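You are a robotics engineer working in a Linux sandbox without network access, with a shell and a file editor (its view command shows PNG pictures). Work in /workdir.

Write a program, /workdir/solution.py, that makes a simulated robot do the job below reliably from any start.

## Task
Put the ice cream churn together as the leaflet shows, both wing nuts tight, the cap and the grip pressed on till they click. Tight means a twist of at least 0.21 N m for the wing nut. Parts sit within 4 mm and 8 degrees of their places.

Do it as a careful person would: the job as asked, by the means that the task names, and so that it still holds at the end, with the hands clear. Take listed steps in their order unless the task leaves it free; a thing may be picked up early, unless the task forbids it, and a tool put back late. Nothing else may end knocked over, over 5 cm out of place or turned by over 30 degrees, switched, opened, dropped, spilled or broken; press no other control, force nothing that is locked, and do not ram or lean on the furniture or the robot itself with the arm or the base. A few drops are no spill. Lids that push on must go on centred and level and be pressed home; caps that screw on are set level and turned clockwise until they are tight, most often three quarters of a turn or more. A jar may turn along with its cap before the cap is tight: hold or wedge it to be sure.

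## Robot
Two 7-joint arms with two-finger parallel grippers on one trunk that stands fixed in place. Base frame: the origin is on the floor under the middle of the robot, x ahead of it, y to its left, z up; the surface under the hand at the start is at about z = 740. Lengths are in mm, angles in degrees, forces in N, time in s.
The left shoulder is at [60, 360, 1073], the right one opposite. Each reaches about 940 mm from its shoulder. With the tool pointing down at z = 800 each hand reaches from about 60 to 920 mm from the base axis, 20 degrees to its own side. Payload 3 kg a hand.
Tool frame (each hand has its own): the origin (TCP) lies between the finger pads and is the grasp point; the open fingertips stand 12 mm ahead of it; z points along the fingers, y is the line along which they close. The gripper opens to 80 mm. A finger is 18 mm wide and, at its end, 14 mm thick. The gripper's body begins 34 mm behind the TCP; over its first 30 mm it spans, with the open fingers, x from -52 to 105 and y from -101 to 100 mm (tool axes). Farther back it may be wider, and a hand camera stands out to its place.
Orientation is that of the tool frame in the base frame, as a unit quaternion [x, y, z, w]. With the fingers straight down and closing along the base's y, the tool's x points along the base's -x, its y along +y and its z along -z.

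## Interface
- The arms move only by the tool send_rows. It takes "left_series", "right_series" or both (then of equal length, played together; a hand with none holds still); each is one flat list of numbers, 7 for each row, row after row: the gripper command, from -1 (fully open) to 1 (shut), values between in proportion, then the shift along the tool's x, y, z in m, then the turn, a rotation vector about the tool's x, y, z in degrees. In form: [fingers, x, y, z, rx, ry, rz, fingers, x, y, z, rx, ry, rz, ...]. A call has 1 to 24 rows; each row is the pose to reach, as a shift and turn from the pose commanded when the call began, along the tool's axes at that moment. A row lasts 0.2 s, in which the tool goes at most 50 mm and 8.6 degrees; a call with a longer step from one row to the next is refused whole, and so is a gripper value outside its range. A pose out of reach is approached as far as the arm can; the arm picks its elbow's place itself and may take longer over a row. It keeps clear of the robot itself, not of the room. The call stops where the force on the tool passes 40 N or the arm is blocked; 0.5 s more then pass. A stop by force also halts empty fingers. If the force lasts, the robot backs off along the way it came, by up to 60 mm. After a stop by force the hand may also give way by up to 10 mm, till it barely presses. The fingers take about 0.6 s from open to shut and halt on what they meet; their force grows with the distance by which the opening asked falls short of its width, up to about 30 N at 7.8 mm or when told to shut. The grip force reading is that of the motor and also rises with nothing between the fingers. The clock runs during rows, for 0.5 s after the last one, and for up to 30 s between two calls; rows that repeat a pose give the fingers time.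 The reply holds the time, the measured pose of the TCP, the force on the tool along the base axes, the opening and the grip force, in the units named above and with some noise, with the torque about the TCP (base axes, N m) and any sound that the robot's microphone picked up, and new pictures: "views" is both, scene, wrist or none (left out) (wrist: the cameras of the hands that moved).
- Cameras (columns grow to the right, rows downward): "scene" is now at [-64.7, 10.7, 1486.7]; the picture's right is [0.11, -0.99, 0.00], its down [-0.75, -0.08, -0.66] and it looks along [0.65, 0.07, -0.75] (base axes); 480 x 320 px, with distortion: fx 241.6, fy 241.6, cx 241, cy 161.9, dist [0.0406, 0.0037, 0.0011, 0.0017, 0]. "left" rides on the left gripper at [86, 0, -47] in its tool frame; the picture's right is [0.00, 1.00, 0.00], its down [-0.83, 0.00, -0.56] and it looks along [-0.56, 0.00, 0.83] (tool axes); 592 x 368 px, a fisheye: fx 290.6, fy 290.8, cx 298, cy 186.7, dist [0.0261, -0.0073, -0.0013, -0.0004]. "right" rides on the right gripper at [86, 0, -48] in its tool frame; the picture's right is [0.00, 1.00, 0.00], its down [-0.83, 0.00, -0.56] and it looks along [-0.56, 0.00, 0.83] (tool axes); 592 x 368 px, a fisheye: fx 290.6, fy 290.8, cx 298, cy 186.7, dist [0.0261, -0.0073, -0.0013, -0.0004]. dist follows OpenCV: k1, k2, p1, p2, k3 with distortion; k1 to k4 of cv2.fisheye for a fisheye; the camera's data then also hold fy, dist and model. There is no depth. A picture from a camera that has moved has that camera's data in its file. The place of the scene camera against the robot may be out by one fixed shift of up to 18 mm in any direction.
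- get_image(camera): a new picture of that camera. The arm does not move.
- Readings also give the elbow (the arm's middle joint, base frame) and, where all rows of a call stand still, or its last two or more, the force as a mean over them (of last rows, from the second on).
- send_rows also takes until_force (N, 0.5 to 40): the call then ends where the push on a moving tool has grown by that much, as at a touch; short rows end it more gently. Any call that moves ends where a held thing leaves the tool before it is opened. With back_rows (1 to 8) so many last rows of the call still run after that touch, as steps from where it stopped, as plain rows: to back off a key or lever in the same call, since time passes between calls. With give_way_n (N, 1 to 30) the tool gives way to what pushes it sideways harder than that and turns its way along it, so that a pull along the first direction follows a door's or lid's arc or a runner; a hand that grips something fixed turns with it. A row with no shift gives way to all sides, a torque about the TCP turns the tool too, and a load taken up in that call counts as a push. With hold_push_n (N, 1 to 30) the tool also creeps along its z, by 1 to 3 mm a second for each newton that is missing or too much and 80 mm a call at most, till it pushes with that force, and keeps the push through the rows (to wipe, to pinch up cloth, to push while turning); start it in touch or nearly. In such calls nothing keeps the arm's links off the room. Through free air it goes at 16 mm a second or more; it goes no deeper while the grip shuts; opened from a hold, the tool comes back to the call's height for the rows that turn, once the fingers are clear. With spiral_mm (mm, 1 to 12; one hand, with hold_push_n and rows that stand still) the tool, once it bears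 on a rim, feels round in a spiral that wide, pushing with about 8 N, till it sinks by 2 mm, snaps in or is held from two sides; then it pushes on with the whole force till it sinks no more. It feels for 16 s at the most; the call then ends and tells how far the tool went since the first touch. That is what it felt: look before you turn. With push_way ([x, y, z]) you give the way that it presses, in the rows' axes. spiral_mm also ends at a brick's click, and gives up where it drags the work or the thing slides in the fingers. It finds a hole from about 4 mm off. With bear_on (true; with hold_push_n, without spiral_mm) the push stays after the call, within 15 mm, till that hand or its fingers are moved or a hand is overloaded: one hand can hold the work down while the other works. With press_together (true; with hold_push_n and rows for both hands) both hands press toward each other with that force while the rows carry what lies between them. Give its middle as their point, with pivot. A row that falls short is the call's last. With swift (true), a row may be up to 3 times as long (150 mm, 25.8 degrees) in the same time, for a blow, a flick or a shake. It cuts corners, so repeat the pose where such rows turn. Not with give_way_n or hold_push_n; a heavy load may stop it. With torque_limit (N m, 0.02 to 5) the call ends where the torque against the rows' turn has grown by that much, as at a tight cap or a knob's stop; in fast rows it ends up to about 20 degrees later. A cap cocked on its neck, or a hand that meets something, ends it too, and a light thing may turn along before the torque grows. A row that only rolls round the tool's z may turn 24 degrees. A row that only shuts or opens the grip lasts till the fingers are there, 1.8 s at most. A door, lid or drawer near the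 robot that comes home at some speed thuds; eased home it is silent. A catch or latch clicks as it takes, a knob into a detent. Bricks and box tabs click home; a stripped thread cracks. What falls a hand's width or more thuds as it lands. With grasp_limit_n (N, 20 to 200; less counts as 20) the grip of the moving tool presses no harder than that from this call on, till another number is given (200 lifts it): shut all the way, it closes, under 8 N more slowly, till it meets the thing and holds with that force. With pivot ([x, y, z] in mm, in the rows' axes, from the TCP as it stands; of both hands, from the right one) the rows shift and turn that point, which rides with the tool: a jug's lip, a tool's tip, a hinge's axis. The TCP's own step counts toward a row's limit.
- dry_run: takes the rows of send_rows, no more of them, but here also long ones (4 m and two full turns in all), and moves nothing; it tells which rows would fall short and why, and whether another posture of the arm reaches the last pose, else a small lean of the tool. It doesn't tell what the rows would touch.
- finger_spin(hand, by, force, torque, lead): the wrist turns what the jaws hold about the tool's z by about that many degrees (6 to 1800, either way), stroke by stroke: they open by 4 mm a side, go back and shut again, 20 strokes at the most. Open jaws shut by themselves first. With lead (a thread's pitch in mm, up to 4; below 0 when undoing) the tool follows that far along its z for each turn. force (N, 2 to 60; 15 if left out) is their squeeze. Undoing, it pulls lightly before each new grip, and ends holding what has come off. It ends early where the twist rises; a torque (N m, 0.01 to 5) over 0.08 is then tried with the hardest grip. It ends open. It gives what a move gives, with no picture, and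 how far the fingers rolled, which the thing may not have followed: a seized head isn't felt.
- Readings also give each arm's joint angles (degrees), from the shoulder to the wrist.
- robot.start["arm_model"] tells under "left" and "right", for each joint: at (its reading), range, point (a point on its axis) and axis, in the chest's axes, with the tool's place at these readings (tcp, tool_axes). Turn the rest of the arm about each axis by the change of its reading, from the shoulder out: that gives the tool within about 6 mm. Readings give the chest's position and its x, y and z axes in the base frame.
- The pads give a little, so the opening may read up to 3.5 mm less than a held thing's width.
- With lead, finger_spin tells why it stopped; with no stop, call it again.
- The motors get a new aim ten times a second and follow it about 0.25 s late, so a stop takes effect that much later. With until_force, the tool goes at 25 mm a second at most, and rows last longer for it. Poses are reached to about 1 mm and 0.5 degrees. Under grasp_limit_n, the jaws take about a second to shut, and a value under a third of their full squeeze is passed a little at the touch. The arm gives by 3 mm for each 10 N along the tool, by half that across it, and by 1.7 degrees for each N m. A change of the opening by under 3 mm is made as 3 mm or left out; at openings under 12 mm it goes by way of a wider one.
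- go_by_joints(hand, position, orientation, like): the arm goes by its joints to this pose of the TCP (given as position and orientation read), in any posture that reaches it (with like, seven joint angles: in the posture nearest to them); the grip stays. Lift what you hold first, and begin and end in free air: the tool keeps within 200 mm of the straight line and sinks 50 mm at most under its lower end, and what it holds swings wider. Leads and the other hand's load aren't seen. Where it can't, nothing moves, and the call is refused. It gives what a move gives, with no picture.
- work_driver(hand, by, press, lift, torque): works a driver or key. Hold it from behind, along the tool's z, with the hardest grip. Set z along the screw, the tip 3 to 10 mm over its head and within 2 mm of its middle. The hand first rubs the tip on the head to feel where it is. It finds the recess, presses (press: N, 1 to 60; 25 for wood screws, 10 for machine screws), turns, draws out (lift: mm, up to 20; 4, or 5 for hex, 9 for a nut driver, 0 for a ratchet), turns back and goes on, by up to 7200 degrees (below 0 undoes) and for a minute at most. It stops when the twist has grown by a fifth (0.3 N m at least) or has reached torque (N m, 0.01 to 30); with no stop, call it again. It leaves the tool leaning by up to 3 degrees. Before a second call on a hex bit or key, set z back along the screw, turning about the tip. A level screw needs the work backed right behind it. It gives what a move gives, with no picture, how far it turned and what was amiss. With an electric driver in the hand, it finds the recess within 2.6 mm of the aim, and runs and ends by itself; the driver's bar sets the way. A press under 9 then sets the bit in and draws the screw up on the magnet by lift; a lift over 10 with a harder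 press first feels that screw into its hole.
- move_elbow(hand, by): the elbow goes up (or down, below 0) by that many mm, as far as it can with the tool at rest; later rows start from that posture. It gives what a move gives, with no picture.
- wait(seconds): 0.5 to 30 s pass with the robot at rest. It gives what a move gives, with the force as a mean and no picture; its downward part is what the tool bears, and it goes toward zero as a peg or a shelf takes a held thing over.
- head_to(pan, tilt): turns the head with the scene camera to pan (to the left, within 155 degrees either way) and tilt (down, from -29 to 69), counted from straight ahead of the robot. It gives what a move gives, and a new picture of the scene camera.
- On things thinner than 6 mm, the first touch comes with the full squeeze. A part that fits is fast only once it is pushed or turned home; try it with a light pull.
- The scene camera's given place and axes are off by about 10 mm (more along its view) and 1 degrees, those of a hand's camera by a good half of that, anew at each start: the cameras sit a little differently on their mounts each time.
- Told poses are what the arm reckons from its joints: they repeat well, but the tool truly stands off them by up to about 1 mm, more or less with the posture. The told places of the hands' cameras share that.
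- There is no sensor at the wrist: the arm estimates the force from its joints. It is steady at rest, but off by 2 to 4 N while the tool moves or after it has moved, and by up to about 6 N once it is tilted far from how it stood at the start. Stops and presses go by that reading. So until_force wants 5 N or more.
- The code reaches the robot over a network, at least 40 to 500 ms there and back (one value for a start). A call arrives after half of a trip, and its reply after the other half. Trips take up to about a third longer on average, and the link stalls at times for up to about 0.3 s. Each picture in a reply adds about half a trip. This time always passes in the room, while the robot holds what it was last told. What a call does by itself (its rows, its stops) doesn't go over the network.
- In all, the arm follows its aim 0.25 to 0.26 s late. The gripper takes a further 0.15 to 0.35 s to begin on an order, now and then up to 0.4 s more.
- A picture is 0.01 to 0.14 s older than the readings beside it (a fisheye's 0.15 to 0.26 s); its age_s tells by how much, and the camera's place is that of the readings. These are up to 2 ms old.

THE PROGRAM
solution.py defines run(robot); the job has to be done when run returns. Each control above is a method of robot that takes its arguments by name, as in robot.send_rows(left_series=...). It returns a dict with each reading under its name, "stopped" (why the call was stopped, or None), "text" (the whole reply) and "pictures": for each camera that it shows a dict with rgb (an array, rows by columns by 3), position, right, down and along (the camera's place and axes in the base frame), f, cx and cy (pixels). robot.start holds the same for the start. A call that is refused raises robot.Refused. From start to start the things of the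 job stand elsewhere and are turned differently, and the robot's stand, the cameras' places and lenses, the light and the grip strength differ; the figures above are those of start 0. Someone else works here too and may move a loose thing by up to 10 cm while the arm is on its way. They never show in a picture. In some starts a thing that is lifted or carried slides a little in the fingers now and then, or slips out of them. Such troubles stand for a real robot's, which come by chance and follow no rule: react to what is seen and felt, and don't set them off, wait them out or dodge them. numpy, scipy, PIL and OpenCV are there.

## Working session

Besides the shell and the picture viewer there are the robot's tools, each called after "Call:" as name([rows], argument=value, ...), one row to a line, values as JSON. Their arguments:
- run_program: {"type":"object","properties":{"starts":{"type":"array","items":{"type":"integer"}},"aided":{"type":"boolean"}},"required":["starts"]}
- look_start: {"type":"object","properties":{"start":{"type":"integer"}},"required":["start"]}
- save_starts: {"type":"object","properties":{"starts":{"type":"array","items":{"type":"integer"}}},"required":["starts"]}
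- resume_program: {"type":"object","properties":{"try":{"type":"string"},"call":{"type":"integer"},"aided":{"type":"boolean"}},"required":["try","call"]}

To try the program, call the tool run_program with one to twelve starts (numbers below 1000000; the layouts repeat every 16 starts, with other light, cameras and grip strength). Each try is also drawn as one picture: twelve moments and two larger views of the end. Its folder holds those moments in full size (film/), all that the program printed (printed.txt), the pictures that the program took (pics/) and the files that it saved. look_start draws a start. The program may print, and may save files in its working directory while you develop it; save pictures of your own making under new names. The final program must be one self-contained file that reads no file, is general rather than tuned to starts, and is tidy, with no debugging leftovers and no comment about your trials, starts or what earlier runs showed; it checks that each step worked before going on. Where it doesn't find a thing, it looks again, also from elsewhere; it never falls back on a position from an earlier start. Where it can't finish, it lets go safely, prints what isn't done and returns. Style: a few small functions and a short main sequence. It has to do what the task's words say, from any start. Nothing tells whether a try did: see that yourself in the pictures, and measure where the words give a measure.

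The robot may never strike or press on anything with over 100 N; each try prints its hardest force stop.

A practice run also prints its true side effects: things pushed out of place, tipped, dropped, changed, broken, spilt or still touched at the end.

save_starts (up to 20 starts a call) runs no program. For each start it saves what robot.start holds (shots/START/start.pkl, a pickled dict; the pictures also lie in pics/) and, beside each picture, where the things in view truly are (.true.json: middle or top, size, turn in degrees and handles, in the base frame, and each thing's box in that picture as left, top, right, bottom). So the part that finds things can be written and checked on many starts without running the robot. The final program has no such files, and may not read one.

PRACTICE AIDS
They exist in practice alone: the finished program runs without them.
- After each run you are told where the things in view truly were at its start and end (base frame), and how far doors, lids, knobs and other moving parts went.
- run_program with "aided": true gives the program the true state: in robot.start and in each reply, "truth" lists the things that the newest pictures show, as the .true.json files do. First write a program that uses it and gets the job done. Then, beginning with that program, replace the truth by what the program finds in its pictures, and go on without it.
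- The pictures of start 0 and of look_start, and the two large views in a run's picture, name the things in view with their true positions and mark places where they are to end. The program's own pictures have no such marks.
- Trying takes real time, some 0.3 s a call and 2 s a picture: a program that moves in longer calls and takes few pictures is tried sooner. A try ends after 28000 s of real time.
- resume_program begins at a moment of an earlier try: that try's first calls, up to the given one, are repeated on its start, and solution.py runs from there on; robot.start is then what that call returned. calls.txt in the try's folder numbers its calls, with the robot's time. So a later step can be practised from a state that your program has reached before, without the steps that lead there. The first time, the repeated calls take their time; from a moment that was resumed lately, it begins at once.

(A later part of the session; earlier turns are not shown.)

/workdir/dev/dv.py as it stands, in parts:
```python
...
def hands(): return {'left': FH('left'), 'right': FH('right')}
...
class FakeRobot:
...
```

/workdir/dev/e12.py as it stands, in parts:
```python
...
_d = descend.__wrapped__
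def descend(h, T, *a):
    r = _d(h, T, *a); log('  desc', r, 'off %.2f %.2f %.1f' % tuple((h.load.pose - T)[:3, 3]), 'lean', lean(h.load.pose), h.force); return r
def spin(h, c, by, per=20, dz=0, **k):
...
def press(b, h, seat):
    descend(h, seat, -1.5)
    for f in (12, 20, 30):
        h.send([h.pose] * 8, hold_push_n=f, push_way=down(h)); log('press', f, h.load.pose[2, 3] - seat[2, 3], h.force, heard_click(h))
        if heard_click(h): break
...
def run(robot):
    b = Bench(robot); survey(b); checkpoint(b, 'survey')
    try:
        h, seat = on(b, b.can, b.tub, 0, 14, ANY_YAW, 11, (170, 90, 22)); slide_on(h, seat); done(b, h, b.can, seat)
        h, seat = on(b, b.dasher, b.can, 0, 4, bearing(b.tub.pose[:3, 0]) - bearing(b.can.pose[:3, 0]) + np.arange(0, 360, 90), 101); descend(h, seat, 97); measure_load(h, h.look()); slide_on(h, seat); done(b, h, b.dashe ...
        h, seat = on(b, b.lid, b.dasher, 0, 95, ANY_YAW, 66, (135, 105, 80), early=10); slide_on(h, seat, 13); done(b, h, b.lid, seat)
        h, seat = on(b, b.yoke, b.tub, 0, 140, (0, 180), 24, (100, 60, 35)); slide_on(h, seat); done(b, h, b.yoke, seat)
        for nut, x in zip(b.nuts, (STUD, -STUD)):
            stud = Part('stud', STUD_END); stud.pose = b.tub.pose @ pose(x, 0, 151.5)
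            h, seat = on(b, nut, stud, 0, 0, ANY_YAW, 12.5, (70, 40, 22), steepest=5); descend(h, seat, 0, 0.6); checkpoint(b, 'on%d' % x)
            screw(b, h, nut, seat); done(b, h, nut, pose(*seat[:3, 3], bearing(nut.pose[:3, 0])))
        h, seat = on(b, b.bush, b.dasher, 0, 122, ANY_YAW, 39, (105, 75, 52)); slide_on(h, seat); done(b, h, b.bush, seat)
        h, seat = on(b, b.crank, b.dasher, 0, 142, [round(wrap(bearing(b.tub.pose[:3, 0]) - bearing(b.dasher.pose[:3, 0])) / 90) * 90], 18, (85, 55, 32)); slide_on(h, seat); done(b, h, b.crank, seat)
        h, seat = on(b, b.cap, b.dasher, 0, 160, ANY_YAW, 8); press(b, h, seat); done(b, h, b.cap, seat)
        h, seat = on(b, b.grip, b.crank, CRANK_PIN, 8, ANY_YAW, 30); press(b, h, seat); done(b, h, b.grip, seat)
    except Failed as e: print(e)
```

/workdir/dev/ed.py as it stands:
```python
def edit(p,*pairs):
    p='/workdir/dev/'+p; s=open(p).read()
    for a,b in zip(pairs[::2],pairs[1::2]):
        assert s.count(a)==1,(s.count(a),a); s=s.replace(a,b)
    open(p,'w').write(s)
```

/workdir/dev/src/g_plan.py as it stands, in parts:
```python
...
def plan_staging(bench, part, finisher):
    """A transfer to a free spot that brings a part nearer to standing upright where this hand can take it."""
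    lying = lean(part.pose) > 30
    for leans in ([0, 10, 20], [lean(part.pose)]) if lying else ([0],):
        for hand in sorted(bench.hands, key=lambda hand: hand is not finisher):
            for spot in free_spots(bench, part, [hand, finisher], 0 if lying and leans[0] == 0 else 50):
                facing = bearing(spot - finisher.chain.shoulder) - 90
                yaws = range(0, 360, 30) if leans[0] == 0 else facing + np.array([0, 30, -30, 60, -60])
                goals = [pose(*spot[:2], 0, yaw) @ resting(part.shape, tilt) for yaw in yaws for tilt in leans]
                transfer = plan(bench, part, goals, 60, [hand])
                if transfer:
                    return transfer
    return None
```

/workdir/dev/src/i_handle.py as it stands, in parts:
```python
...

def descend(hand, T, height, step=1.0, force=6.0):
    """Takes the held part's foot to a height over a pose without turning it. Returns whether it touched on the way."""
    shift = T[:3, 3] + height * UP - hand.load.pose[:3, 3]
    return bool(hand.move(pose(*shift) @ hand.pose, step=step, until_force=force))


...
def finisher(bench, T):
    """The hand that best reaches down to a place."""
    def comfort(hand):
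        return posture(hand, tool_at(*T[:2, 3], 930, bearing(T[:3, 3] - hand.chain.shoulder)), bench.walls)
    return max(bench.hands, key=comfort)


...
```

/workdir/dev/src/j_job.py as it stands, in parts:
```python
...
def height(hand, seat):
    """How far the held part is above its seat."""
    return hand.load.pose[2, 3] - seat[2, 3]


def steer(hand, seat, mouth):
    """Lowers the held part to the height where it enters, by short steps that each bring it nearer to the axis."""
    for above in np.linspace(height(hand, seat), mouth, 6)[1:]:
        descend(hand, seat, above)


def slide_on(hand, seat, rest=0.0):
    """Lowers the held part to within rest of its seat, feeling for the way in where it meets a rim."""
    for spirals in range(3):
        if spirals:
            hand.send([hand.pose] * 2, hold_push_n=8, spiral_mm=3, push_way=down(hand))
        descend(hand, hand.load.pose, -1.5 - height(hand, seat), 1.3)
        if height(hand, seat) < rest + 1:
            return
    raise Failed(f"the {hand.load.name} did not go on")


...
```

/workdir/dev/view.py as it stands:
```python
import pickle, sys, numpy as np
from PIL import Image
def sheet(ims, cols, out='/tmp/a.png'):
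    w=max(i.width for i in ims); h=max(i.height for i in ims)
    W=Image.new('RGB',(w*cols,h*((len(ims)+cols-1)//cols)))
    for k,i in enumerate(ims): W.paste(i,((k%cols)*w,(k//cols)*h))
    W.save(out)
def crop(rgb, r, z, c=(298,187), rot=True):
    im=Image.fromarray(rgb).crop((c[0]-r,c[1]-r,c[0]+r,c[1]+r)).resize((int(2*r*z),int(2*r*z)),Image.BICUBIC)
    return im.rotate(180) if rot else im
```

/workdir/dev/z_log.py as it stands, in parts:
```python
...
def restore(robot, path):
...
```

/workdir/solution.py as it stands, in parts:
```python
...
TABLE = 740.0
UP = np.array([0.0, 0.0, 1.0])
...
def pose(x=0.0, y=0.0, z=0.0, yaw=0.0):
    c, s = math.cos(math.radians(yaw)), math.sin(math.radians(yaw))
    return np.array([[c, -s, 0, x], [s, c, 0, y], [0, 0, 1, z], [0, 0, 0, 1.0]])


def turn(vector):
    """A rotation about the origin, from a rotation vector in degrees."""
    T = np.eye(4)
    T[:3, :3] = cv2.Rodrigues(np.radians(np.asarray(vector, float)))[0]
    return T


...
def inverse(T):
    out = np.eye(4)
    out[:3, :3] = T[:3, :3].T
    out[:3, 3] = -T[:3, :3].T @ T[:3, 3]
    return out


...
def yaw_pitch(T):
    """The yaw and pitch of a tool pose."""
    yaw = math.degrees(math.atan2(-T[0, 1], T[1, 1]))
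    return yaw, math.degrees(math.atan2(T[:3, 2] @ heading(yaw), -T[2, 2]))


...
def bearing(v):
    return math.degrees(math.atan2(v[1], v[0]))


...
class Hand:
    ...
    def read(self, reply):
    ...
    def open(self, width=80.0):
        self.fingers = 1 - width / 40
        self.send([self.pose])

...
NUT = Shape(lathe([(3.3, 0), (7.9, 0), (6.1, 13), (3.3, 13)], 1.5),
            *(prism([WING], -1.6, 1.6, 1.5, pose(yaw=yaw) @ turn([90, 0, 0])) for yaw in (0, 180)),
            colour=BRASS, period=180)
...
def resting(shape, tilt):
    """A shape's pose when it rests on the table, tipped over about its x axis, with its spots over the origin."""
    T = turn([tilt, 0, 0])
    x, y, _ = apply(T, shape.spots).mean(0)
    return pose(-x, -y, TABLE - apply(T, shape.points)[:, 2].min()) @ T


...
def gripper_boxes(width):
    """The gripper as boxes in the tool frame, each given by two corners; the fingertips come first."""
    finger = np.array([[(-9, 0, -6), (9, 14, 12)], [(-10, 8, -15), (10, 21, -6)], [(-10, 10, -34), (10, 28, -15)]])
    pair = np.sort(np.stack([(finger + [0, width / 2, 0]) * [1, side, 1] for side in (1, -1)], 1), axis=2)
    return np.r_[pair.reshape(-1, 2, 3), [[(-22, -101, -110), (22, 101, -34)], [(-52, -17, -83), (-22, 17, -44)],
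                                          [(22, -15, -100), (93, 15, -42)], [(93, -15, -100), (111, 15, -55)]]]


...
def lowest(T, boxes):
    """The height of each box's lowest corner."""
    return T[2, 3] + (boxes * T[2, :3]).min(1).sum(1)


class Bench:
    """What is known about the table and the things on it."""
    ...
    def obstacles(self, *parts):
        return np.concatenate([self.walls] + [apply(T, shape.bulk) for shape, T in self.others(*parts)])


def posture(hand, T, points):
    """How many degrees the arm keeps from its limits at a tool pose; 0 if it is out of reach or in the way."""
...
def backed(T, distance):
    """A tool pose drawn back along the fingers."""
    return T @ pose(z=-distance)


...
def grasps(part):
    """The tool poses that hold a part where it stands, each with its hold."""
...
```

```bash
cd /workdir/runs; grep -n "" 016_start0/log.txt | sed -n '20,140p' | cut -d: -f2- | cut -c1-150
```

```text
133 #56 v21 CHECKPOINT can4 real 152
137 #58 v22 find_again dasher -> True <804.0 446.7 739.6 y10.2 l0.0>
145 #62 v24 approach dasher -> True <804.1 446.9 740.1 y10.2 l0.0>
149 #65 v25 measure_load left -> 0.77 [-0.07, 0.24, 155.44, -0.34, 0.18, 0.14]
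149 #65 v25 take dasher -> True w 7.80
149 #65 v25 fetch dasher -> Tr(left yp[-85.   0.] w8 goal<581.0 137.7 758.3 y-84.7 l0.0>)
157 #68 v26 measure_load left -> 0.82 [-0.72, -0.17, 155.31, -0.23, -0.09, 0.23]
160 #70 v27 measure_load left -> 0.81 [-0.7, -0.03, 155.27, -0.21, 0.01, 0.18]
163 #72 v28 measure_load left -> 0.83 [-0.86, 0.19, 155.28, -0.23, -0.06, 0.16]
163 #72 v28 sight left can -> 0.73 <580.6 137.6 753.8 y-24.7 l0.0>
165 #73 v28   desc False off 0.57 0.54 110.2 lean 0.36 [-2.8  0.8 -0.2]
166 #74 v28   desc False off 0.67 -0.66 108.4 lean 0.36 [-0.7  0.   0.8]
167 #75 v28   desc False off -0.23 0.04 106.0 lean 0.36 [-3.   0.8  0.3]
168 #76 v28   desc False off -0.23 -0.16 104.0 lean 0.36 [-3.4  0.8  0. ]
169 #77 v28   desc False off -0.23 0.04 101.7 lean 0.36 [-2.9  0.8  0.3]
171 #78 v28   desc False off -0.43 0.14 97.6 lean 0.36 [-3.4  0.3  1.1]
172 #79 v29 measure_load left -> 0.76 [-1.2, 0.52, 155.2, -0.22, -0.18, 0.19]
187 #83 v29    > send_rows in row 13 (left hand): the force on the tool changed by as much as was asked  F [-1.8  0.3  1.8] z 913.80
191 #83 v29   desc True off -0.49 0.13 -96.9 lean 0.31 [-1.8  0.3  1.8]
191 #83 v29 slide_on left -> None
194 #86 v30 SEEN dasher 0.69 <579.2 137.3 756.4 y-84.6 l0.3> off [-1.4 -0.4 -1.3]
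194 #86 v30 CHECKPOINT dasher9 real 218
211 #90 v31 find_again lid -> True <520.2 292.5 740.2 y1.8 l0.0>
219 #94 v33 approach lid -> True <520.3 292.4 740.3 y1.8 l0.0>
222 #97 v34 measure_load right -> 0.73 [-0.02, 0.85, 29.8, -0.26, 0.07, -30.0]
222 #97 v34 take lid -> True w 24.40
222 #97 v34 fetch lid -> Tr(right yp[65.  0.] w26 goal<580.6 137.6 862.8 y95.3 l0.0>)
228 #99 v35 measure_load right -> 0.70 [-1.66, -0.01, 30.0, -0.39, -0.02, -30.0]
231 #101 v36 measure_load right -> 0.72 [-1.5, 0.16, 30.01, -0.47, -0.06, -30.0]
234 #103 v37 measure_load right -> 0.72 [-1.33, -0.05, 30.2, -0.53, 0.09, -30.0]
234 #103 v37 sight right dasher -> 0.46 <579.2 139.4 757.6 y-84.7 l0.0>
237 #104 v37   desc False off 0.77 -0.10 77.6 lean 0.18 [-0.4 -1.4  1.9]
238 #105 v37   desc False off -0.13 -0.30 75.3 lean 0.18 [ 0.3 -0.9  0.5]
240 #106 v37   desc False off -0.38 -0.23 71.8 lean 0.21 [0.3 0.  2.2]
241 #107 v37   desc False off 0.72 0.17 69.1 lean 0.21 [ 1.4 -0.6  3. ]
242 #108 v37   desc False off -0.13 -0.00 67.1 lean 0.18 [ 2.5 -0.9  0.9]
252 #111 v37    > send_rows in row 7 (right hand): the force on the tool changed by as much as was asked  F [ 2.1 -2.6  2.9] z 891.40
254 #111 v37   desc True off 0.65 0.57 -58.5 lean 0.21 [ 2.1 -2.6  2.9]
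254 #111 v37 slide_on right -> None
257 #114 v38 SEEN lid 0.58 <580.3 138.8 854.5 y95.3 l0.2> off [ 1.1 -0.5  2. ]
257 #114 v38 CHECKPOINT lid1 real 280
274 #119 v39 find_again yoke -> True <448.1 -64.7 739.3 y174.8 l0.0>
281 #123 v41 approach yoke -> True <448.2 -64.6 739.8 y174.7 l0.0>
285 #126 v42 measure_load left -> 0.79 [-7.11, -0.88, 16.49, -14.77, 0.16, 179.15]
285 #126 v42 take yoke -> True w 43.90
285 #126 v42 fetch yoke -> Tr(left yp[  6. -10.] w44 goal<581.0 139.3 879.6 y-174.5 l0.0>)
290 #128 v43 measure_load left -> 0.77 [-6.99, -0.91, 16.68, -14.81, 0.1, 179.28]
293 #130 v44 measure_load left -> 0.69 [-6.91, -0.97, 16.79, -14.77, 0.13, 179.27]
296 #132 v45 measure_load left -> 0.71 [-6.97, -0.88, 16.6, -14.68, 0.2, 179.28]
296 #132 v45 sight left tub -> 0.87 <581.5 137.7 739.9 y-174.5 l0.0>
298 #133 v45   desc False off 0.20 -0.14 33.4 lean 0.18 [-1.4  0.6  0. ]
299 #134 v45   desc False off 0.00 -0.04 30.6 lean 0.18 [-2.5  0.7 -1. ]
300 #135 v45   desc False off 0.20 0.06 29.3 lean 0.18 [-2.7 -0.7 -2.2]
301 #136 v45   desc False off 0.00 -0.04 27.6 lean 0.18 [-1.9  0.3 -1.8]
302 #137 v45   desc False off -0.10 -0.14 24.6 lean 0.18 [-3.5 -0.5 -1.1]
307 #138 v45   desc False off 0.10 0.10 -24.9 lean 0.18 [-1.6 -0.9 -0.5]
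307 #138 v45 slide_on left -> None
310 #141 v46 SEEN yoke 0.88 <581.3 137.9 879.5 y-174.4 l0.2> off [-0.2  0.1 -0.4]
310 #141 v46 CHECKPOINT yoke2 real 336
310 #141 v46 plan_staging wing nut right -> Tr(left yp[  5. -10.] w32 goal<368.1 -3.3 748.2 y-100.1 l100.0>)
320 #143 v47 find_again wing nut -> True <786.7 141.2 749.2 y-76.2 l100.0>
328 #147 v49 approach wing nut -> True <786.7 141.3 748.9 y-74.4 l100.0>
332 #150 v50 measure_load left -> 0.64 [-12.06, -4.19, 2.96, -76.17, -95.23, 69.82]
332 #150 v50 take wing nut -> True w 30.70
339 #152 v51 measure_load left -> 0.77 [-13.42, -4.82, 3.45, -75.16, -95.06, 69.67]
342 #154 v51    > send_rows in row 13 (left hand): the force on the tool changed by as much as was asked  F [-3.9  0.1 -0.8] z 754.00
345 #154 v51   desc True off 0.53 -0.08 0.2 lean 100.10 [-3.9  0.1 -0.8]
348 #156 v51 set_down left -> None
348 #156 v51 plan_staging wing nut right -> Tr(right yp[ -3. -20.] w33 goal<560.0 -386.3 748.2 y-93.2 l100.0>)
366 #161 v52 find_again wing nut -> True <368.0 -2.0 748.2 y-100.3 l100.0>
373 #165 v54 approach wing nut -> True <367.9 -2.0 749.2 y-100.6 l100.0>
377 #168 v55 measure_load right -> 0.63 [-20.24, 0.42, 1.56, -90.22, -90.42, 52.99]
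377 #168 v55 take wing nut -> True w 31.70
383 #170 v56 measure_load right -> 0.76 [-20.19, 0.71, 1.67, -90.4, -90.16, 52.84]
390 #172 v56   desc False off -0.14 -0.24 -0.5 lean 100.12 [1.2 1.2 5.5]
392 #174 v56 set_down right -> None
392 #174 v56 plan_staging wing nut right -> Tr(right yp[  2. -20.] w33 goal<535.8 -337.5 748.2 y-87.5 l100.0>)
396 #176 v57 find_again wing nut -> True <559.5 -386.3 748.0 y-93.6 l100.0>
403 #180 v59 approach wing nut -> True <559.4 -386.6 749.0 y-94.0 l100.0>
407 #183 v60 measure_load right -> 0.58 [-17.81, 0.84, 0.63, -90.39, -91.26, 52.69]
407 #183 v60 take wing nut -> True w 31.70
410 #185 v61 measure_load right -> 0.75 [-20.2, 0.19, 1.59, -90.18, -91.29, 53.96]
413 #187 v61    > send_rows in row 14 (right hand): the force on the tool changed by as much as was asked  F [ 1.3 -0.6  1.6] z 755.90
416 #187 v61   desc True off -0.44 -0.29 -0.7 lean 99.74 [ 1.3 -0.6  1.6]
419 #189 v61 set_down right -> None
419 #189 v61 plan_staging wing nut right -> Tr(right yp[ -3. -20.] w33 goal<560.0 -386.3 748.2 y-93.2 l100.0>)
423 #191 v62 find_again wing nut -> True <533.5 -337.9 748.1 y-88.2 l100.0>
430 #195 v64 approach wing nut -> True <533.5 -338.2 748.9 y-89.0 l100.0>
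434 #198 v65 measure_load right -> 0.58 [-18.67, 1.07, 0.9, -91.53, -89.56, 51.52]
434 #198 v65 take wing nut -> True w 31.70
437 #200 v66 measure_load right -> 0.67 [-19.92, 0.69, 2.07, -91.22, -89.82, 52.72]
443 #202 v66   desc False off 0.13 -0.09 -0.6 lean 100.20 [-1.2 -0.5  5.3]
446 #204 v66 set_down right -> None
446 #204 v66 plan_staging wing nut right -> Tr(right yp[  2. -20.] w33 goal<535.8 -337.5 748.2 y-87.5 l100.0>)
450 #206 v67 find_again wing nut -> True <559.6 -386.1 748.0 y-92.9 l100.0>
457 #210 v69 approach wing nut -> True <559.5 -386.1 749.2 y-93.1 l100.0>
461 #213 v70 measure_load right -> 0.60 [-17.46, 0.79, 0.31, -90.92, -90.44, 52.15]
461 #213 v70 take wing nut -> True w 31.70
464 #215 v71 measure_load right -> 0.77 [-19.16, 0.64, 1.17, -90.95, -89.92, 52.06]
470 #217 v71   desc False off 0.22 -0.82 -0.7 lean 99.82 [-0.5  1.3  4.6]
472 #219 v71 set_down right -> None
472 #219 v71 plan_staging wing nut right -> Tr(right yp[ -3. -20.] w33 goal<560.0 -386.3 748.2 y-93.2 l100.0>)
476 #221 v72 find_again wing nut -> True <535.2 -338.3 748.1 y-88.0 l100.0>
484 #225 v74 approach wing nut -> True <535.1 -338.3 748.5 y-88.6 l100.0>
488 #228 v75 measure_load right -> 0.58 [-18.03, 0.8, 0.22, -90.41, -91.18, 52.69]
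488 #228 v75 take wing nut -> True w 31.70
490 #230 v76 measure_load right -> 0.74 [-19.64, 0.7, 1.39, -90.37, -89.75, 52.54]
493 #232 v76    > send_rows in row 13 (right hand): the force on the tool changed by as much as was asked  F [1.  0.8 3.5] z 754.90
497 #232 v76   desc True off 0.51 -0.03 -1.2 lean 99.81 [1.  0.8 3.5]
499 #234 v76 set_down right -> None
499 #234 v76 plan_staging wing nut right -> Tr(right yp[  2. -20.] w33 goal<535.8 -337.5 748.2 y-87.5 l100.0>)
504 #236 v77 find_again wing nut -> True <559.5 -386.2 748.0 y-93.1 l100.0>
511 #240 v79 approach wing nut -> True <559.3 -386.3 748.8 y-93.2 l100.0>
515 #243 v80 measure_load right -> 0.60 [-17.35, 0.71, 0.48, -90.59, -90.97, 52.52]
515 #243 v80 take wing nut -> True w 31.70
517 #245 v81 measure_load right -> 0.77 [-19.48, 0.29, 1.07, -90.64, -91.09, 53.02]
524 #247 v81   desc False off 0.42 -0.39 -0.8 lean 99.80 [0.3 0.4 4.1]
526 #249 v81 set_down right -> None
526 #249 v81 plan_staging wing nut right -> Tr(right yp[ -3. -20.] w33 goal<560.0 -386.3 748.2 y-93.2 l100.0>)
530 #251 v82 find_again wing nut -> True <534.9 -338.1 748.0 y-88.8 l100.0>
538 #255 v84 approach wing nut -> True <534.7 -337.8 748.5 y-88.1 l100.0>
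```

```bash
cd /workdir/runs; tail -12 016_start7/log.txt | cut -c1-200; grep -h "desc \|SEEN" 016_start5/log.txt | cut -c1-120 | sed -n '8,32p'
```

```text
112 #38 v16 approach can -> True <699.6 348.9 739.8 y-1.0 l0.0>
116 #41 v17 measure_load left -> 0.77 [1.26, -37.43, 98.67, -0.11, 0.24, -45.0]
116 #41 v17 take can -> True w 4.00
116 #41 v17 fetch can -> Tr(left yp[-42.   0.] w3 goal<560.2 121.1 754.0 y3.5 l0.0>)
116 #42 v17    > send_rows in row 7 (left hand): the held thing left the tool  F [-0.2  0.3  0. ] z 951.30
119 #42 v17 sight FAILED the can slipped out of the fingers
119 #42 v17 the can slipped out of the fingers
160 #59 v24    > send_rows  left hand out of reach, approached as far as the arm can: row 11 (row 11: the arm is stretched; short by 18.0 mm and 4.0 degrees) F [0.6 1.3 1. ] z 1099.50
163 #60 v24    > send_rows  left hand out of reach, approached as far as the arm can: row 3 (row 3: the arm is stretched; short by 33.0 mm and 7.0 degrees) F [0.1 1.6 1.1] z 1099.30
201 #75 v29    > send_rows  right hand out of reach, approached as far as the arm can: row 11 (row 11: the arm is stretched; short by 14.0 mm and 3.0 degrees) F [-0.4 -0.2 -0.6] z 1099.40
204 #76 v29    > send_rows  right hand out of reach, approached as far as the arm can: row 3 (row 3: the arm is stretched; short by 11.0 mm and 2.0 degrees) F [ 0.4 -0.8 -1.5] z 1098.60
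225 #83 v31 find FAILED the can was not found
200 #81 v32   desc False off -0.37 -0.09 110.2 lean 0.21 [ 1.4  0.4 -0.6]
201 #82 v32   desc False off 0.53 -0.09 108.4 lean 0.21 [ 0.9  0.2 -0.6]
203 #83 v32   desc False off 0.33 0.21 105.4 lean 0.21 [ 0.8  2.5 -0.8]
204 #84 v32   desc False off -0.97 0.11 104.2 lean 0.21 [ 1.5  1.4 -2.4]
205 #85 v32   desc False off 0.63 0.21 101.8 lean 0.21 [1.6 2.  0.8]
207 #86 v32   desc False off -0.17 -0.49 96.5 lean 0.21 [-0.2  0.4  0.2]
227 #91 v33   desc False off 0.60 -0.10 -97.1 lean 0.16 [0.3 1.4 2.4]
231 #94 v34 SEEN dasher 0.70 <562.9 67.5 756.0 y92.6 l0.2> off [ 1.8 -0.7 -1.6]
274 #112 v41   desc False off -0.08 0.68 77.8 lean 0.06 [-1.1  0.4 -1.6]
275 #113 v41   desc False off 0.12 -0.72 75.1 lean 0.06 [-1.   0.9  0.1]
276 #114 v41   desc False off 0.22 -0.12 71.7 lean 0.06 [ 0.5 -0.9  0.3]
278 #115 v41   desc False off 0.42 0.98 69.4 lean 0.06 [-0.9  0.6  1.2]
279 #116 v41   desc False off -0.28 -0.22 67.5 lean 0.06 [ 0.5 -1.1 -0.4]
292 #119 v41   desc True off 0.82 0.65 -58.2 lean 0.15 [-2.9 -2.2 -0.2]
295 #122 v42 SEEN lid 0.66 <562.9 67.5 857.4 y-27.5 l3.8> off [ 0.  -0.3  4.4]
330 #138 v49   desc False off 0.59 -0.36 32.1 lean 0.06 [-0.7 -0.6 -3.7]
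331 #139 v49   desc False off -0.61 0.84 31.5 lean 0.06 [ 0.1 -0.5 -4.8]
332 #140 v49   desc False off 0.24 -0.26 28.5 lean 0.22 [-1.5 -0.5 -3.7]
334 #141 v49   desc False off -0.61 -0.36 27.0 lean 0.06 [-1.2  0.1 -3.1]
335 #142 v49   desc False off 0.49 -0.36 25.4 lean 0.06 [ 0.3  0.2 -1.4]
340 #143 v49   desc False off -0.23 0.83 -24.6 lean 0.22 [-3.2 -0.8  1.6]
344 #146 v50 SEEN yoke 0.85 <561.2 68.2 880.0 y-88.5 l1.0> off [0.  0.2 0.1]
390 #162 v55   desc True off 0.01 -0.09 -0.2 lean 100.00 [0.2 2.6 0.9]
434 #179 v60   desc True off 0.37 -0.48 -0.7 lean 99.93 [0.2 0.4 1.3]
473 #195 v65   desc False off 0.46 -0.05 0.1 lean 99.76 [0.  1.8 1.6]
```

```bash
cd /workdir/dev; cat dv.py | head -70; grep -h "plan_staging\|fetch wing" ../runs/013*/log.txt ../runs/012*/log.txt | cut -c1-160
```

```text
import pickle, time, glob, sys, os, json
from PIL import Image
from view import sheet
for f in sorted(glob.glob('/workdir/dev/src/[a-y]_*.py')): exec(compile(open(f).read(), f, 'exec'))
np.set_printoptions(precision=2, suppress=True, linewidth=200)
class FH:
    def __init__(s, side): s.side = side; s.mount = np.zeros(6); s.load = None; s.table_tint = None
def mkview(d, H):
    h = H[d['side']]; h.pose = d['pose']; h.width = d['width']; h.load = None
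    v = View(d['pic'], h)
    if h.table_tint is None:
        t = v.tint()[0][v.open_mask() > 0]; h.table_tint = complex(np.median(t.real), np.median(t.imag))
    return v
def hands(): return {'left': FH('left'), 'right': FH('right')}
NAMES = {'churn tub': 'tub', 'cream can': 'can', 'churn dasher': 'dasher', 'can lid': 'lid', 'churn yoke': 'yoke', 'bearing bush': 'bush', 'churn crank': 'crank', 'wing nut': 'nut', 'shaft cap': 'cap', 'crank grip': 'grip'}
def shape_of(n): return globals()[n.upper()]
def true_pose(t):
    n = NAMES[t['name']]; S = shape_of(n)
    R = pose(yaw=t['yaw']) @ (turn([0, -t['tilt'], 0]) if n == 'grip' else turn([t['tilt'], 0, 0]))
    return pose(*(np.array(t['centre']) - R[:3, :3] @ S.middle + (0.5 * UP if n in ('can', 'cap', 'grip') else 0))) @ R
def truth_of(s):
    tr = {}
    for f in glob.glob(f'/workdir/shots/{s}/pics/*.true.json'):
        j = json.load(open(f))
        for t in (j if isinstance(j, list) else j['things']):
            if t['name'] in NAMES: tr[(t['name'], tuple(t['centre']))] = t
    return list(tr.values())
def overlay(v, items, z=400, pad=10, others=(), box=None):
    uv = np.concatenate([v.edges(S, T, others)[1] for S, T in items] + [np.zeros((0, 2))])
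    if box is None:
        if not len(uv): return Image.new('RGB', (z, z))
        lo = np.maximum(uv.min(0) - pad, 0).astype(int); hi = np.minimum(uv.max(0) + pad, [592, 368]).astype(int)
    else: lo, hi = np.array(box[:2]), np.array(box[2:])
    im = v.rgb[lo[1]:hi[1], lo[0]:hi[0]]; k = z / max(im.shape[:2])
    im = cv2.resize(im, None, fx=k, fy=k, interpolation=cv2.INTER_CUBIC)
    for p in (uv - lo + 0.5) * k - 0.5: cv2.circle(im, (int(p[0] * 16), int(p[1] * 16)), 16, (255, 0, 255), -1, cv2.LINE_AA, 4)
    return Image.fromarray(im).rotate(180)
def load8(s, run='008', mounts=True):
    o = pickle.load(open(f'/workdir/runs/{run}_start{s}/over.pkl', 'rb')); H = hands()
    over = [mkview(d, H) for d in o['over']]; cal = [mkview(d, H) for d in o['cal']]
    if mounts:
        for k, m in pickle.load(open('/workdir/dev/mounts.pkl', 'rb'))[s].items(): H[k].mount = m
    return o, H, over, cal
def close13():
    c = pickle.load(open('/workdir/runs/004_start13/close.pkl', 'rb')); st = pickle.load(open('/workdir/shots/13/start.pkl', 'rb'))
    H = hands(); H['right'].mount = np.array([-0.72, -1.13, -5.48, 0.02, -0.18, -0.31])
    if os.path.exists('/workdir/dev/m13.npy'): H['left'].mount = np.load('/workdir/dev/m13.npy')
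    def told(p):
        T = np.eye(4); T[:3, :3] = np.array([p['right'], p['down'], p['along']]).T; T[:3, 3] = p['position']; return T
    cam = {}
    for s in H:
        T = np.eye(4); T[:3, :3] = Rotation.from_quat(st[s + '_orientation']).as_matrix(); T[:3, 3] = st[s + '_position']
        cam[s] = inverse(T) @ told(st['pictures'][s]); mkview(dict(side=s, pic=st['pictures'][s], pose=T, width=80), H)
    V = {}
    for k, ps in c.items():
        side = 'left' if k in ('dasher', 'dasher_b', 'lid', 'bush', 'nut') else 'right'
        V[k] = [mkview(dict(side=side, pic=p, pose=told(p) @ inverse(cam[side]), width=80), H) for p in ps]
    V['dasher'] += V.pop('dasher_b'); V['bush'] = V['bush'][:1]
    P = {}
    for t in truth_of(13):
        if NAMES[t['name']] != 'nut' or t['centre'][0] > 700: P[NAMES[t['name']]] = true_pose(t)
    return H, V, P
class FakeRobot:
    def __init__(s, start): s.start = pickle.load(open(f'/workdir/shots/{start}/start.pkl', 'rb'))
def true_bench(s):
    b = Bench(FakeRobot(s)); nuts = list(b.nuts)
    tr = truth_of(s)
    if s < 12:
        o, H, over, cal = load8(s); tr = o['truth']
    for t in tr:
```

```bash
cd /workdir/dev; sed -n 70,120p dv.py; grep -h "staging\|fetch w\|set_down" ../runs/013*/log.txt ../runs/012*/log.txt ../runs/014*/log.txt| cut -c1-160; grep -n "PITCHES\|def plan_staging" -A3 ../runs/013*/solution.py | head -50; cat t_plan.py
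```

```text
    for t in tr:
        n = NAMES.get(t['name'])
        if n is None: continue
        p = nuts.pop(0) if n == 'nut' else getattr(b, n); p.pose = true_pose(t)
        if n == 'grip': p.pose = p.pose @ pose(yaw=90 if (p.pose @ pose(yaw=90))[2, 1] > 0 else -90)
    if s < 12: b.map_table(over + cal)
    return b
class LP: pass
def load_run(run, numbers=None):
    """the views that a dev run saved, with the last calibration"""
    fs = sorted(glob.glob(f'/workdir/runs/{run}/v*.pkl')); H = hands(); V = {}
    last = pickle.load(open(fs[-1], 'rb'))['state']; b = Bench(FakeRobot(0))
    for h, m, t in zip(H.values(), last['mount'], last['tint']): h.mount, h.table_tint = m, t
    for f in fs:
        k = int(f[-7:-4])
        if numbers is not None and k not in numbers: continue
        d = pickle.load(open(f, 'rb')); d['pic']['rgb'] = cv2.imdecode(d['pic']['rgb'], 1); v = mkview(d, H)
        v.d = d; v.poses = [p for p, _ in d['state']['parts']]
        if d['load'] is not None: v.load = [(b.parts[d['load']].shape, v.poses[d['load']])]
        V[k] = v
    return V, H, b
394 #162 v23 set_down right -> None
446 #181 v28 set_down left -> None
919:PITCHES = (0, 10, -10, 20, -20, 30, -30, -45)
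920-HOVER = 100.0
921-PLAY = 13.0
922-
--
937:    for hold, pitch in itertools.product(holds, PITCHES):
938-        point, way = apply(part.pose, hold.point), part.pose[:3, :3] @ hold.way
939-        if abs(way[2]) < 0.15:
940-            corner = np.array([9 * np.sign(pitch), 0, 9])
--
1007:def plan_staging(bench, part, finisher):
1008-    """A transfer to a free spot that brings a part nearer to standing upright where this hand can take it."""
1009-    lying = lean(part.pose) > 30
1010-    for leans in ([0, 10, 20], [lean(part.pose)]) if lying else ([0],):
from dv import *
def seats(b):
    t=b.tub.pose; any_=range(0,360,30)
    S=lambda x,z,yaws:[t@pose(x,0,z,y) for y in yaws]
    return [(b.can,S(0,14,any_),150),(b.dasher,S(0,18,range(0,360,90)),150),(b.lid,S(0,115+10,any_),90),(b.yoke,S(0,139,(0,180)),90),
      (b.nuts[0],S(95,151,any_),80),(b.nuts[1],S(-95,151,any_),80),(b.bush,S(0,139,any_),90),(b.crank,S(0,159,(0,)),80),(b.cap,S(0,175,any_),60),(b.grip,S(59.5,166,any_),80)]
for s in map(int,sys.argv[1:]):
    b=true_bench(s); line=f'{s}:'; t0=time.time()
    for part,goals,rise in seats(b):
        if part.pose is None: line+=f' {part.name}?'; continue
        line+=f' {part.name.split()[-1]}'
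        for k in range(4):
            tr=plan(b,part,goals,rise,b.hands,1.0,5 if part.shape is NUT else 90) if lean(part.pose)<30 else None
            final=tr is not None
            if not tr:
                fin=max(b.hands,key=lambda h:posture(h,tool_at(*goals[0][:2,3],950,bearing(goals[0][:3,3]-h.chain.shoulder)),b.walls))
                tr=plan_staging(b,part,fin)
            if not tr: line+=' FAIL'; part.pose=goals[0]; break
            line+='[%s%d%s]'%(tr.hand.side[0],round(yaw_pitch(part.pose@tr.tool)[1]),'' if final else '>%d'%lean(tr.goal))
            part.pose=tr.goal
            if not final and lean(tr.goal)<30: part.pose=pose(*tr.goal[:2,3],740,bearing(tr.goal[:3,0]))
            if part is b.lid and final: part.pose=raised(part.pose,-10)
            if final: break
    print(line,'t%.0f'%(time.time()-t0),flush=True)
```

```bash
cd /workdir/dev; cat > t_nut.py <<'E'
from dv import *
b=Bench(FakeRobot(0)); c=pickle.load(open('/workdir/runs/016_start0/cp_yoke2.pkl','rb'))
for p,(T,f) in zip(b.parts,c['parts']): p.pose,p.fitted=T,f
b.top,b.walls=c['top'],c['walls']
nut=b.nuts[0]; h=b.hands[1]; pts=b.obstacles(nut)
for yaw in (-93,87):
  nut.pose=pose(560,-386,748.2,yaw)@turn([100,0,0])
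  for g,hold in grasps(nut):
    if hold.cost: continue
    tool=inverse(nut.pose)@g; y,p=yaw_pitch(g)
    if abs(p)<25 : continue
    u=lowest(g,gripper_boxes(46))-TABLE
    s='pick yp %.0f %.0f under %.1f %.1f slack %.0f %.0f |'%(y,p,u[:2].min(),u[2:].min(),posture(h,g,pts),posture(h,backed(g,100),pts))
    for l in (0,10,20):
        G=pose(560,-386,0,yaw)@resting(NUT,l)@tool; u=lowest(G,gripper_boxes(46))-TABLE
        s+=' l%d p%.0f u %.1f %.1f sl %.0f;'%(l,yaw_pitch(G)[1],u[:2].min(),u[2:].min(),posture(h,G,pts))
    print(s)
E
python3 t_nut.py; diff <(sed -n '/^def grasps/,/^# ------.*looking/p' ../runs/012_start7/solution.py) <(sed -n '/^def grasps/,/^# ------.*looking/p' ../solution.py); grep -n "self.nuts =" ../runs/012_start7/solution.py ../runs/013_start7/solution.py; grep "wing nut\|set_down" ../runs/013*/log.txt | cut -c1-150
```

```text
pick yp 177 30 under 1.0 5.8 slack 29 29 | l0 p130 u 3.0 -135.5 sl 0; l10 p120 u 5.9 -129.4 sl 0; l20 p110 u 8.6 -119.4 sl 0;
pick yp 177 -30 under 1.0 16.1 slack 0 -42 | l0 p70 u 0.1 -72.8 sl 26; l10 p60 u 1.8 -53.0 sl 29; l20 p50 u 3.4 -31.6 sl 29;
pick yp 177 -45 under 1.0 10.2 slack 0 0 | l0 p55 u 1.1 -44.1 sl 29; l10 p45 u 3.4 -21.3 sl 29; l20 p35 u 5.7 1.7 sl 29;
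pick yp -3 30 under 1.0 5.8 slack 0 -42 | l0 p-70 u 0.1 -21.2 sl 26; l10 p-60 u 1.8 -7.5 sl 38; l20 p-50 u 3.4 6.5 sl 47;
pick yp -3 -30 under 1.0 16.1 slack 45 59 | l0 p-130 u 3.0 -79.4 sl 0; l10 p-120 u 5.9 -69.8 sl 0; l20 p-110 u 8.6 -58.1 sl 0;
pick yp -3 -45 under 1.0 10.2 slack 53 50 | l0 p-145 u 1.1 -91.6 sl 0; l10 p-135 u 3.4 -81.4 sl 0; l20 p-125 u 5.7 -73.7 sl 0;
pick yp -3 30 under 1.0 5.8 slack -44 -39 | l0 p130 u 3.0 -135.5 sl 0; l10 p120 u 5.9 -129.4 sl 0; l20 p110 u 8.6 -119.4 sl 0;
pick yp -3 -30 under 1.0 16.1 slack 48 61 | l0 p70 u 0.1 -72.8 sl 0; l10 p60 u 1.8 -53.0 sl 0; l20 p50 u 3.4 -31.6 sl 0;
pick yp -3 -45 under 1.0 10.2 slack 49 38 | l0 p55 u 1.1 -44.1 sl 0; l10 p45 u 3.4 -21.3 sl 0; l20 p35 u 5.7 1.7 sl 0;
pick yp 177 30 under 1.0 5.8 slack 29 29 | l0 p-70 u 0.1 -21.2 sl 0; l10 p-60 u 1.8 -7.5 sl 0; l20 p-50 u 3.4 6.5 sl 0;
pick yp 177 -30 under 1.0 16.1 slack -44 -39 | l0 p-130 u 3.0 -79.4 sl 0; l10 p-120 u 5.9 -69.8 sl 0; l20 p-110 u 8.6 -58.1 sl 0;
pick yp 177 -45 under 1.0 10.2 slack 0 0 | l0 p-145 u 1.1 -91.6 sl 0; l10 p-135 u 3.4 -81.4 sl 0; l20 p-125 u 5.7 -73.7 sl 0;
../runs/012_start7/solution.py:786:        self.nuts = [Part("wing nut", NUT, across(15, 33, (0, 180)), 6, (100, 0)) for _ in range(2)]
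../runs/013_start7/solution.py:815:        self.nuts = [Part("wing nut", NUT, across(15, 33, (0, 180)), 6, (100, 0)) for _ in range(2)]
354 #146 v18 plan wing nut -> None
354 #146 v18 plan wing nut -> None
354 #146 v18 plan wing nut -> None
354 #146 v18 plan wing nut -> None
354 #146 v18 plan wing nut -> None
354 #146 v18 plan wing nut -> None
354 #146 v18 plan wing nut -> None
354 #146 v18 plan wing nut -> None
354 #146 v18 plan wing nut -> None
354 #146 v18 plan wing nut -> None
354 #146 v18 plan wing nut -> Tr(right yp[ 14. -20.] w33 goal<535.1 -240.0 748.2 y-76.1 l100.0>)
366 #149 v19 find_again wing nut -> True <664.5 -239.7 746.8 y-44.7 l100.0>
375 #153 v21 approach wing nut -> True <664.5 -240.1 748.5 y-44.9 l100.0>
379 #156 v22 take wing nut -> True w 31.70
394 #162 v23 set_down right -> None
394 #162 v23 plan wing nut -> None
394 #162 v23 plan wing nut -> None
394 #162 v23 plan wing nut -> None
394 #162 v23 plan wing nut -> None
394 #162 v23 plan wing nut -> None
394 #162 v23 plan wing nut -> Tr(left yp[-150.  -50.] w33 goal<430.9 -199.1 742.7 y120.0 l20.0>)
411 #166 v24 find_again wing nut -> True <532.8 -237.8 747.9 y-75.0 l100.0>
419 #170 v26 approach wing nut -> True <533.4 -238.1 747.9 y-75.9 l100.0>
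424 #173 v27 take wing nut -> True w 31.70
446 #181 v28 set_down left -> None
446 #181 v28 plan wing nut -> Tr(left yp[-57.   0.] w33 goal<464.9 117.7 891.2 y-147.0 l0.0>)
450 #183 v29 find_again wing nut -> True <430.5 -199.6 739.8 y119.8 l0.0>
459 #187 v31 approach wing nut -> True <430.6 -199.2 740.9 y119.9 l0.0>
463 #190 v32 take wing nut -> True w 31.70
```

```bash
cd /workdir/dev; python3 - <<'E'
from ed import edit
edit('src/g_plan.py','''                facing = bearing(spot - finisher.chain.shoulder) - 90
                yaws = range(0, 360, 30) if leans[0] == 0 else facing + np.array([0, 30, -30, 60, -60])
''','''                facing = bearing(spot - finisher.chain.shoulder) - 90 - 125 * finisher.chain.sign
                yaws = range(0, 360, 30) if leans[0] == 0 else facing + np.array([0, 25, -25])
''')
edit('src/i_handle.py','''def descend(hand, T, height, step=1.0, force=6.0):
    """Takes the held part's foot to a height over a pose without turning it. Returns whether it touched on the way."""
    shift = T[:3, 3] + height * UP - hand.load.pose[:3, 3]
''','''def descend(hand, T, height, step=1.0, force=6.0, share=1.0):
    """Takes the held part's foot to a height over a pose without turning it. Returns whether it touched on the way.

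    It makes up for that share of the distance by which it is off to the side.
    """
    shift = (T[:3, 3] + height * UP - hand.load.pose[:3, 3]) * [share, share, 1]
''')
edit('src/j_job.py','''    for above in np.linspace(height(hand, seat), mouth, 6)[1:]:
        descend(hand, seat, above)
''','''    for count, above in enumerate(np.linspace(height(hand, seat), mouth, 5)[1:], 1):
        descend(hand, seat, above, share=1 / count)
''','descend(hand, hand.load.pose, -1.5 - height(hand, seat), 1.3)','descend(hand, seat, -1.5, 1.3, share=0)')
s=open('e12.py').read()
s=s.replace("def descend(h, T, *a):\n    r = _d(h, T, *a)","def descend(h, T, *a, **k):\n    r = _d(h, T, *a, **k)").replace("descend(h, seat, 0, 0.6)","descend(h, seat, 0, 0.6, share=0)").replace("descend(h, seat, -1.5)","descend(h, seat, -1.5, share=0)").replace("descend(h, seat, 97)","descend(h, seat, 97, share=0)")
open('e12.py','w').write(s)
i=s.index("    b = Bench(robot); survey"); j=s.index("        for nut, x in")
open('e13.py','w').write(s[:i]+"    b = restore(robot, '016_start0/cp_yoke2')\n    try:\n"+s[j:])
E
cat src/*.py z_log.py e13.py > ../solution.py; cat par.sh; python3 t_plan.py 0 1 2 3 4 5 6 7 | cut -c1-250 & python3 t_plan.py 8 9 10 11 12 13 14 15 | cut -c1-250; wait
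```

```text
#!/bin/bash
# par.sh script a b c ... : splits the arguments over two processes
s=$1; shift; n=$(( ($# + 1) / 2 ))
export OMP_NUM_THREADS=1 OPENBLAS_NUM_THREADS=1
python3 $s "${@:1:$n}" > /tmp/o1 2>&1 &
python3 $s "${@:$((n+1))}" > /tmp/o2 2>&1; wait; cat /tmp/o1 /tmp/o2
8: can[l-10] dasher[r0] lid[l0] yoke[l0] nut[l30>19][l0] nut[r-10>100][r30>19][r-20>0][r-20>0] bush[r0] crank[l0] cap[r10] grip[l30>0][l-10] t10
9: can[l0] dasher[l0] lid[l-10] yoke[l-10] nut[r-10>100][r30>19][r-20>0][r-20>0] nut[r30>100][l30>19][l-20>0][l-20>0] bush[l10] crank[l0] cap[r0] grip[r-45>10][l0] t28
10: can[r0] dasher[l0] lid[r0] yoke[l0] nut[r30>19][r-20>0][r-20>0][r-20>0] nut[l0>100][l30>19][l0] bush[l0] crank[l-10] cap[l10] grip[r10>90][r-45>10][r-10] t14
11: can[l-10] dasher[r0] lid[l-20] yoke[l0] nut[r30>19][r-20>0][r-20>0][r-20>0] nut[r10>100][r30>19][r-20>0][r-20>0] bush[r10] crank[r0] cap[r0] grip[r30>0][l0] t15
12: can[l0] dasher[l0] lid[r10] yoke[r0] nut[l-20>100][l30>19][l-20>0][l-20>0] nut[l-45>100][l30>19][l-20>0][l-20>0] bush[r10] crank[l0] cap[r-10] grip[l10>19][l-10] t16
13: can[l0] dasher[l0] lid[r0] yoke[r-20] nut[r30>19][l0] nut[r-10>100][l-10>100][l30>19][l-20>0] bush[r-10] crank[r0] cap[r-10] grip[r20>10][r-10] t27
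14: can[r0] dasher[l0] lid[l-10] yoke[r-10] nut[r-20>100][r30>19][r-20>0][r-20>0] nut[l0>100][r30>19][r-20>0][r-20>0] bush[l-10] crank[l0] cap[r0] grip[r30>0][l0] t20
15: can[l0] dasher[l20] lid[l-10] yoke[l-10] nut[r-10>100][l30>19][l0] nut[r30>19][r-20>0][r-20>0][r-20>0] bush[l0] crank[r10] cap[l0] grip[l10>19][l0] t17
0: can[l0] dasher[l0] lid[l-10] yoke[l-10] nut[l0>100][r-10>100][r-20>100][r30>19] nut[r30>19][l-10>0][l0] bush[l-20] crank[l0] cap[r0] grip[r-10>90][r30>0][l0] t26
1: can[l0] dasher[l0] lid[r10] yoke[l0] nut[r-10>100][r-20>100][r30>19][r-20>0] nut[l-30>100][l30>19][l-20>0][l-20>0] bush[r0] crank[r10] cap[r0] grip[r-30>90][r30>0][r-10] t23
2: can[l0] dasher[l0] lid[r0] yoke[r0] nut[r-30>100][r30>19][r-20>0][r-20>0] nut[r-10>100][r30>19][r-20>0][r-20>0] bush[l0] crank[r0] cap[r0] grip[r30>0][l0] t13
3: can[l-20] dasher[l0] lid[l-10] yoke[l20] nut FAIL nut[l-10>100][l30>19][l0] bush[l0] crank[l0] cap[r30] grip[r20>10][l-10] t53
4: can[l20] dasher[l0] lid[l-10] yoke[l10] nut[r-10>100][l-20>100][l30>19][l-20>0] nut[r-30>100][r30>19][r-20>0][r-20>0] bush[l0] crank[l0] cap[r0] grip[r-20>90][l-20>90][l30>0][l-10] t38
5: can[l0] dasher[l-10] lid[r0] yoke[r0] nut[l0>100][l30>19][l0] nut[r-20>100][r30>19][r-20>0][r-20>0] bush[r10] crank[r0] cap[r0] grip[r-10>90][r30>0][r-10] t16
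6: can[l0] dasher[l0] lid[l-10] yoke[l0] nut[r-20>100][r30>19][r-20>0][r-20>0] nut[r30>19][r-20>0][r-20>0][r-20>0] bush[r0] crank FAIL cap[l0] grip[r-20>90][l10>19][l0] t18
7: can[l0] dasher[l0] lid[r0] yoke[l0] nut[r-10>100][r-20>100][r-20>100][r-20>100] nut[l-20>100][l30>19][l0] bush[l-20] crank[r0] cap[r0] grip[r-30>90][r30>0][l0] t15
```

Call:
resume_program(try="016_start0", call=141)

```text
start 0: the program ran to its end; ended at 612 s after 156 calls; force stops 0; side effects: none; picture: runs/017_start0/film.png
truly, at the start (base frame, mm): churn tub middle [581.0, 138.0, 822.0], turned -175.0 degrees; cream can middle [766.0, 237.0, 792.0], turned 77.0 degrees; churn dasher middle [804.0, 447.0, 824.0], turned 100.0 degrees; can lid middle [521.0, 292.0, 752.0], turned -179.0 degrees; churn yoke middle [448.0, -64.0, 746.0], turned 175.0 degrees; bearing bush middle [465.0, 409.0, 750.0], turned -143.0 degrees; churn crank middle [624.0, -41.0, 759.0], turned 174.0 degrees; wing nut middle [777.0, 139.0, 746.0], turned -74.0 degrees; wing nut middle [475.0, -147.0, 746.0], turned 52.0 degrees; shaft cap middle [664.0, -198.0, 748.0], turned 162.0 degrees; crank grip middle [757.0, -4.0, 752.0], turned -120.0 degrees
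truly, at the end (base frame, mm): churn tub middle [581.0, 138.0, 822.0], turned -175.0 degrees; cream can middle [581.0, 138.0, 806.0], turned 51.0 degrees; churn dasher middle [580.0, 138.0, 842.0], turned 5.0 degrees; can lid middle [580.0, 138.0, 865.0], turned -84.0 degrees; churn yoke middle [581.0, 138.0, 886.0], turned -174.0 degrees; bearing bush middle [465.0, 409.0, 750.0], turned -143.0 degrees; churn crank middle [624.0, -41.0, 759.0], turned 174.0 degrees; wing nut middle [550.0, -386.0, 750.0], turned -90.0 degrees; wing nut middle [475.0, -147.0, 746.0], turned 52.0 degrees; shaft cap middle [664.0, -198.0, 748.0], turned 162.0 degrees; crank grip middle [757.0, -4.0, 752.0], turned -120.0 degrees; rock salt packet middle [950.0, -320.0, 825.0], turned -99.0 degrees
the wing nut could not be taken
```

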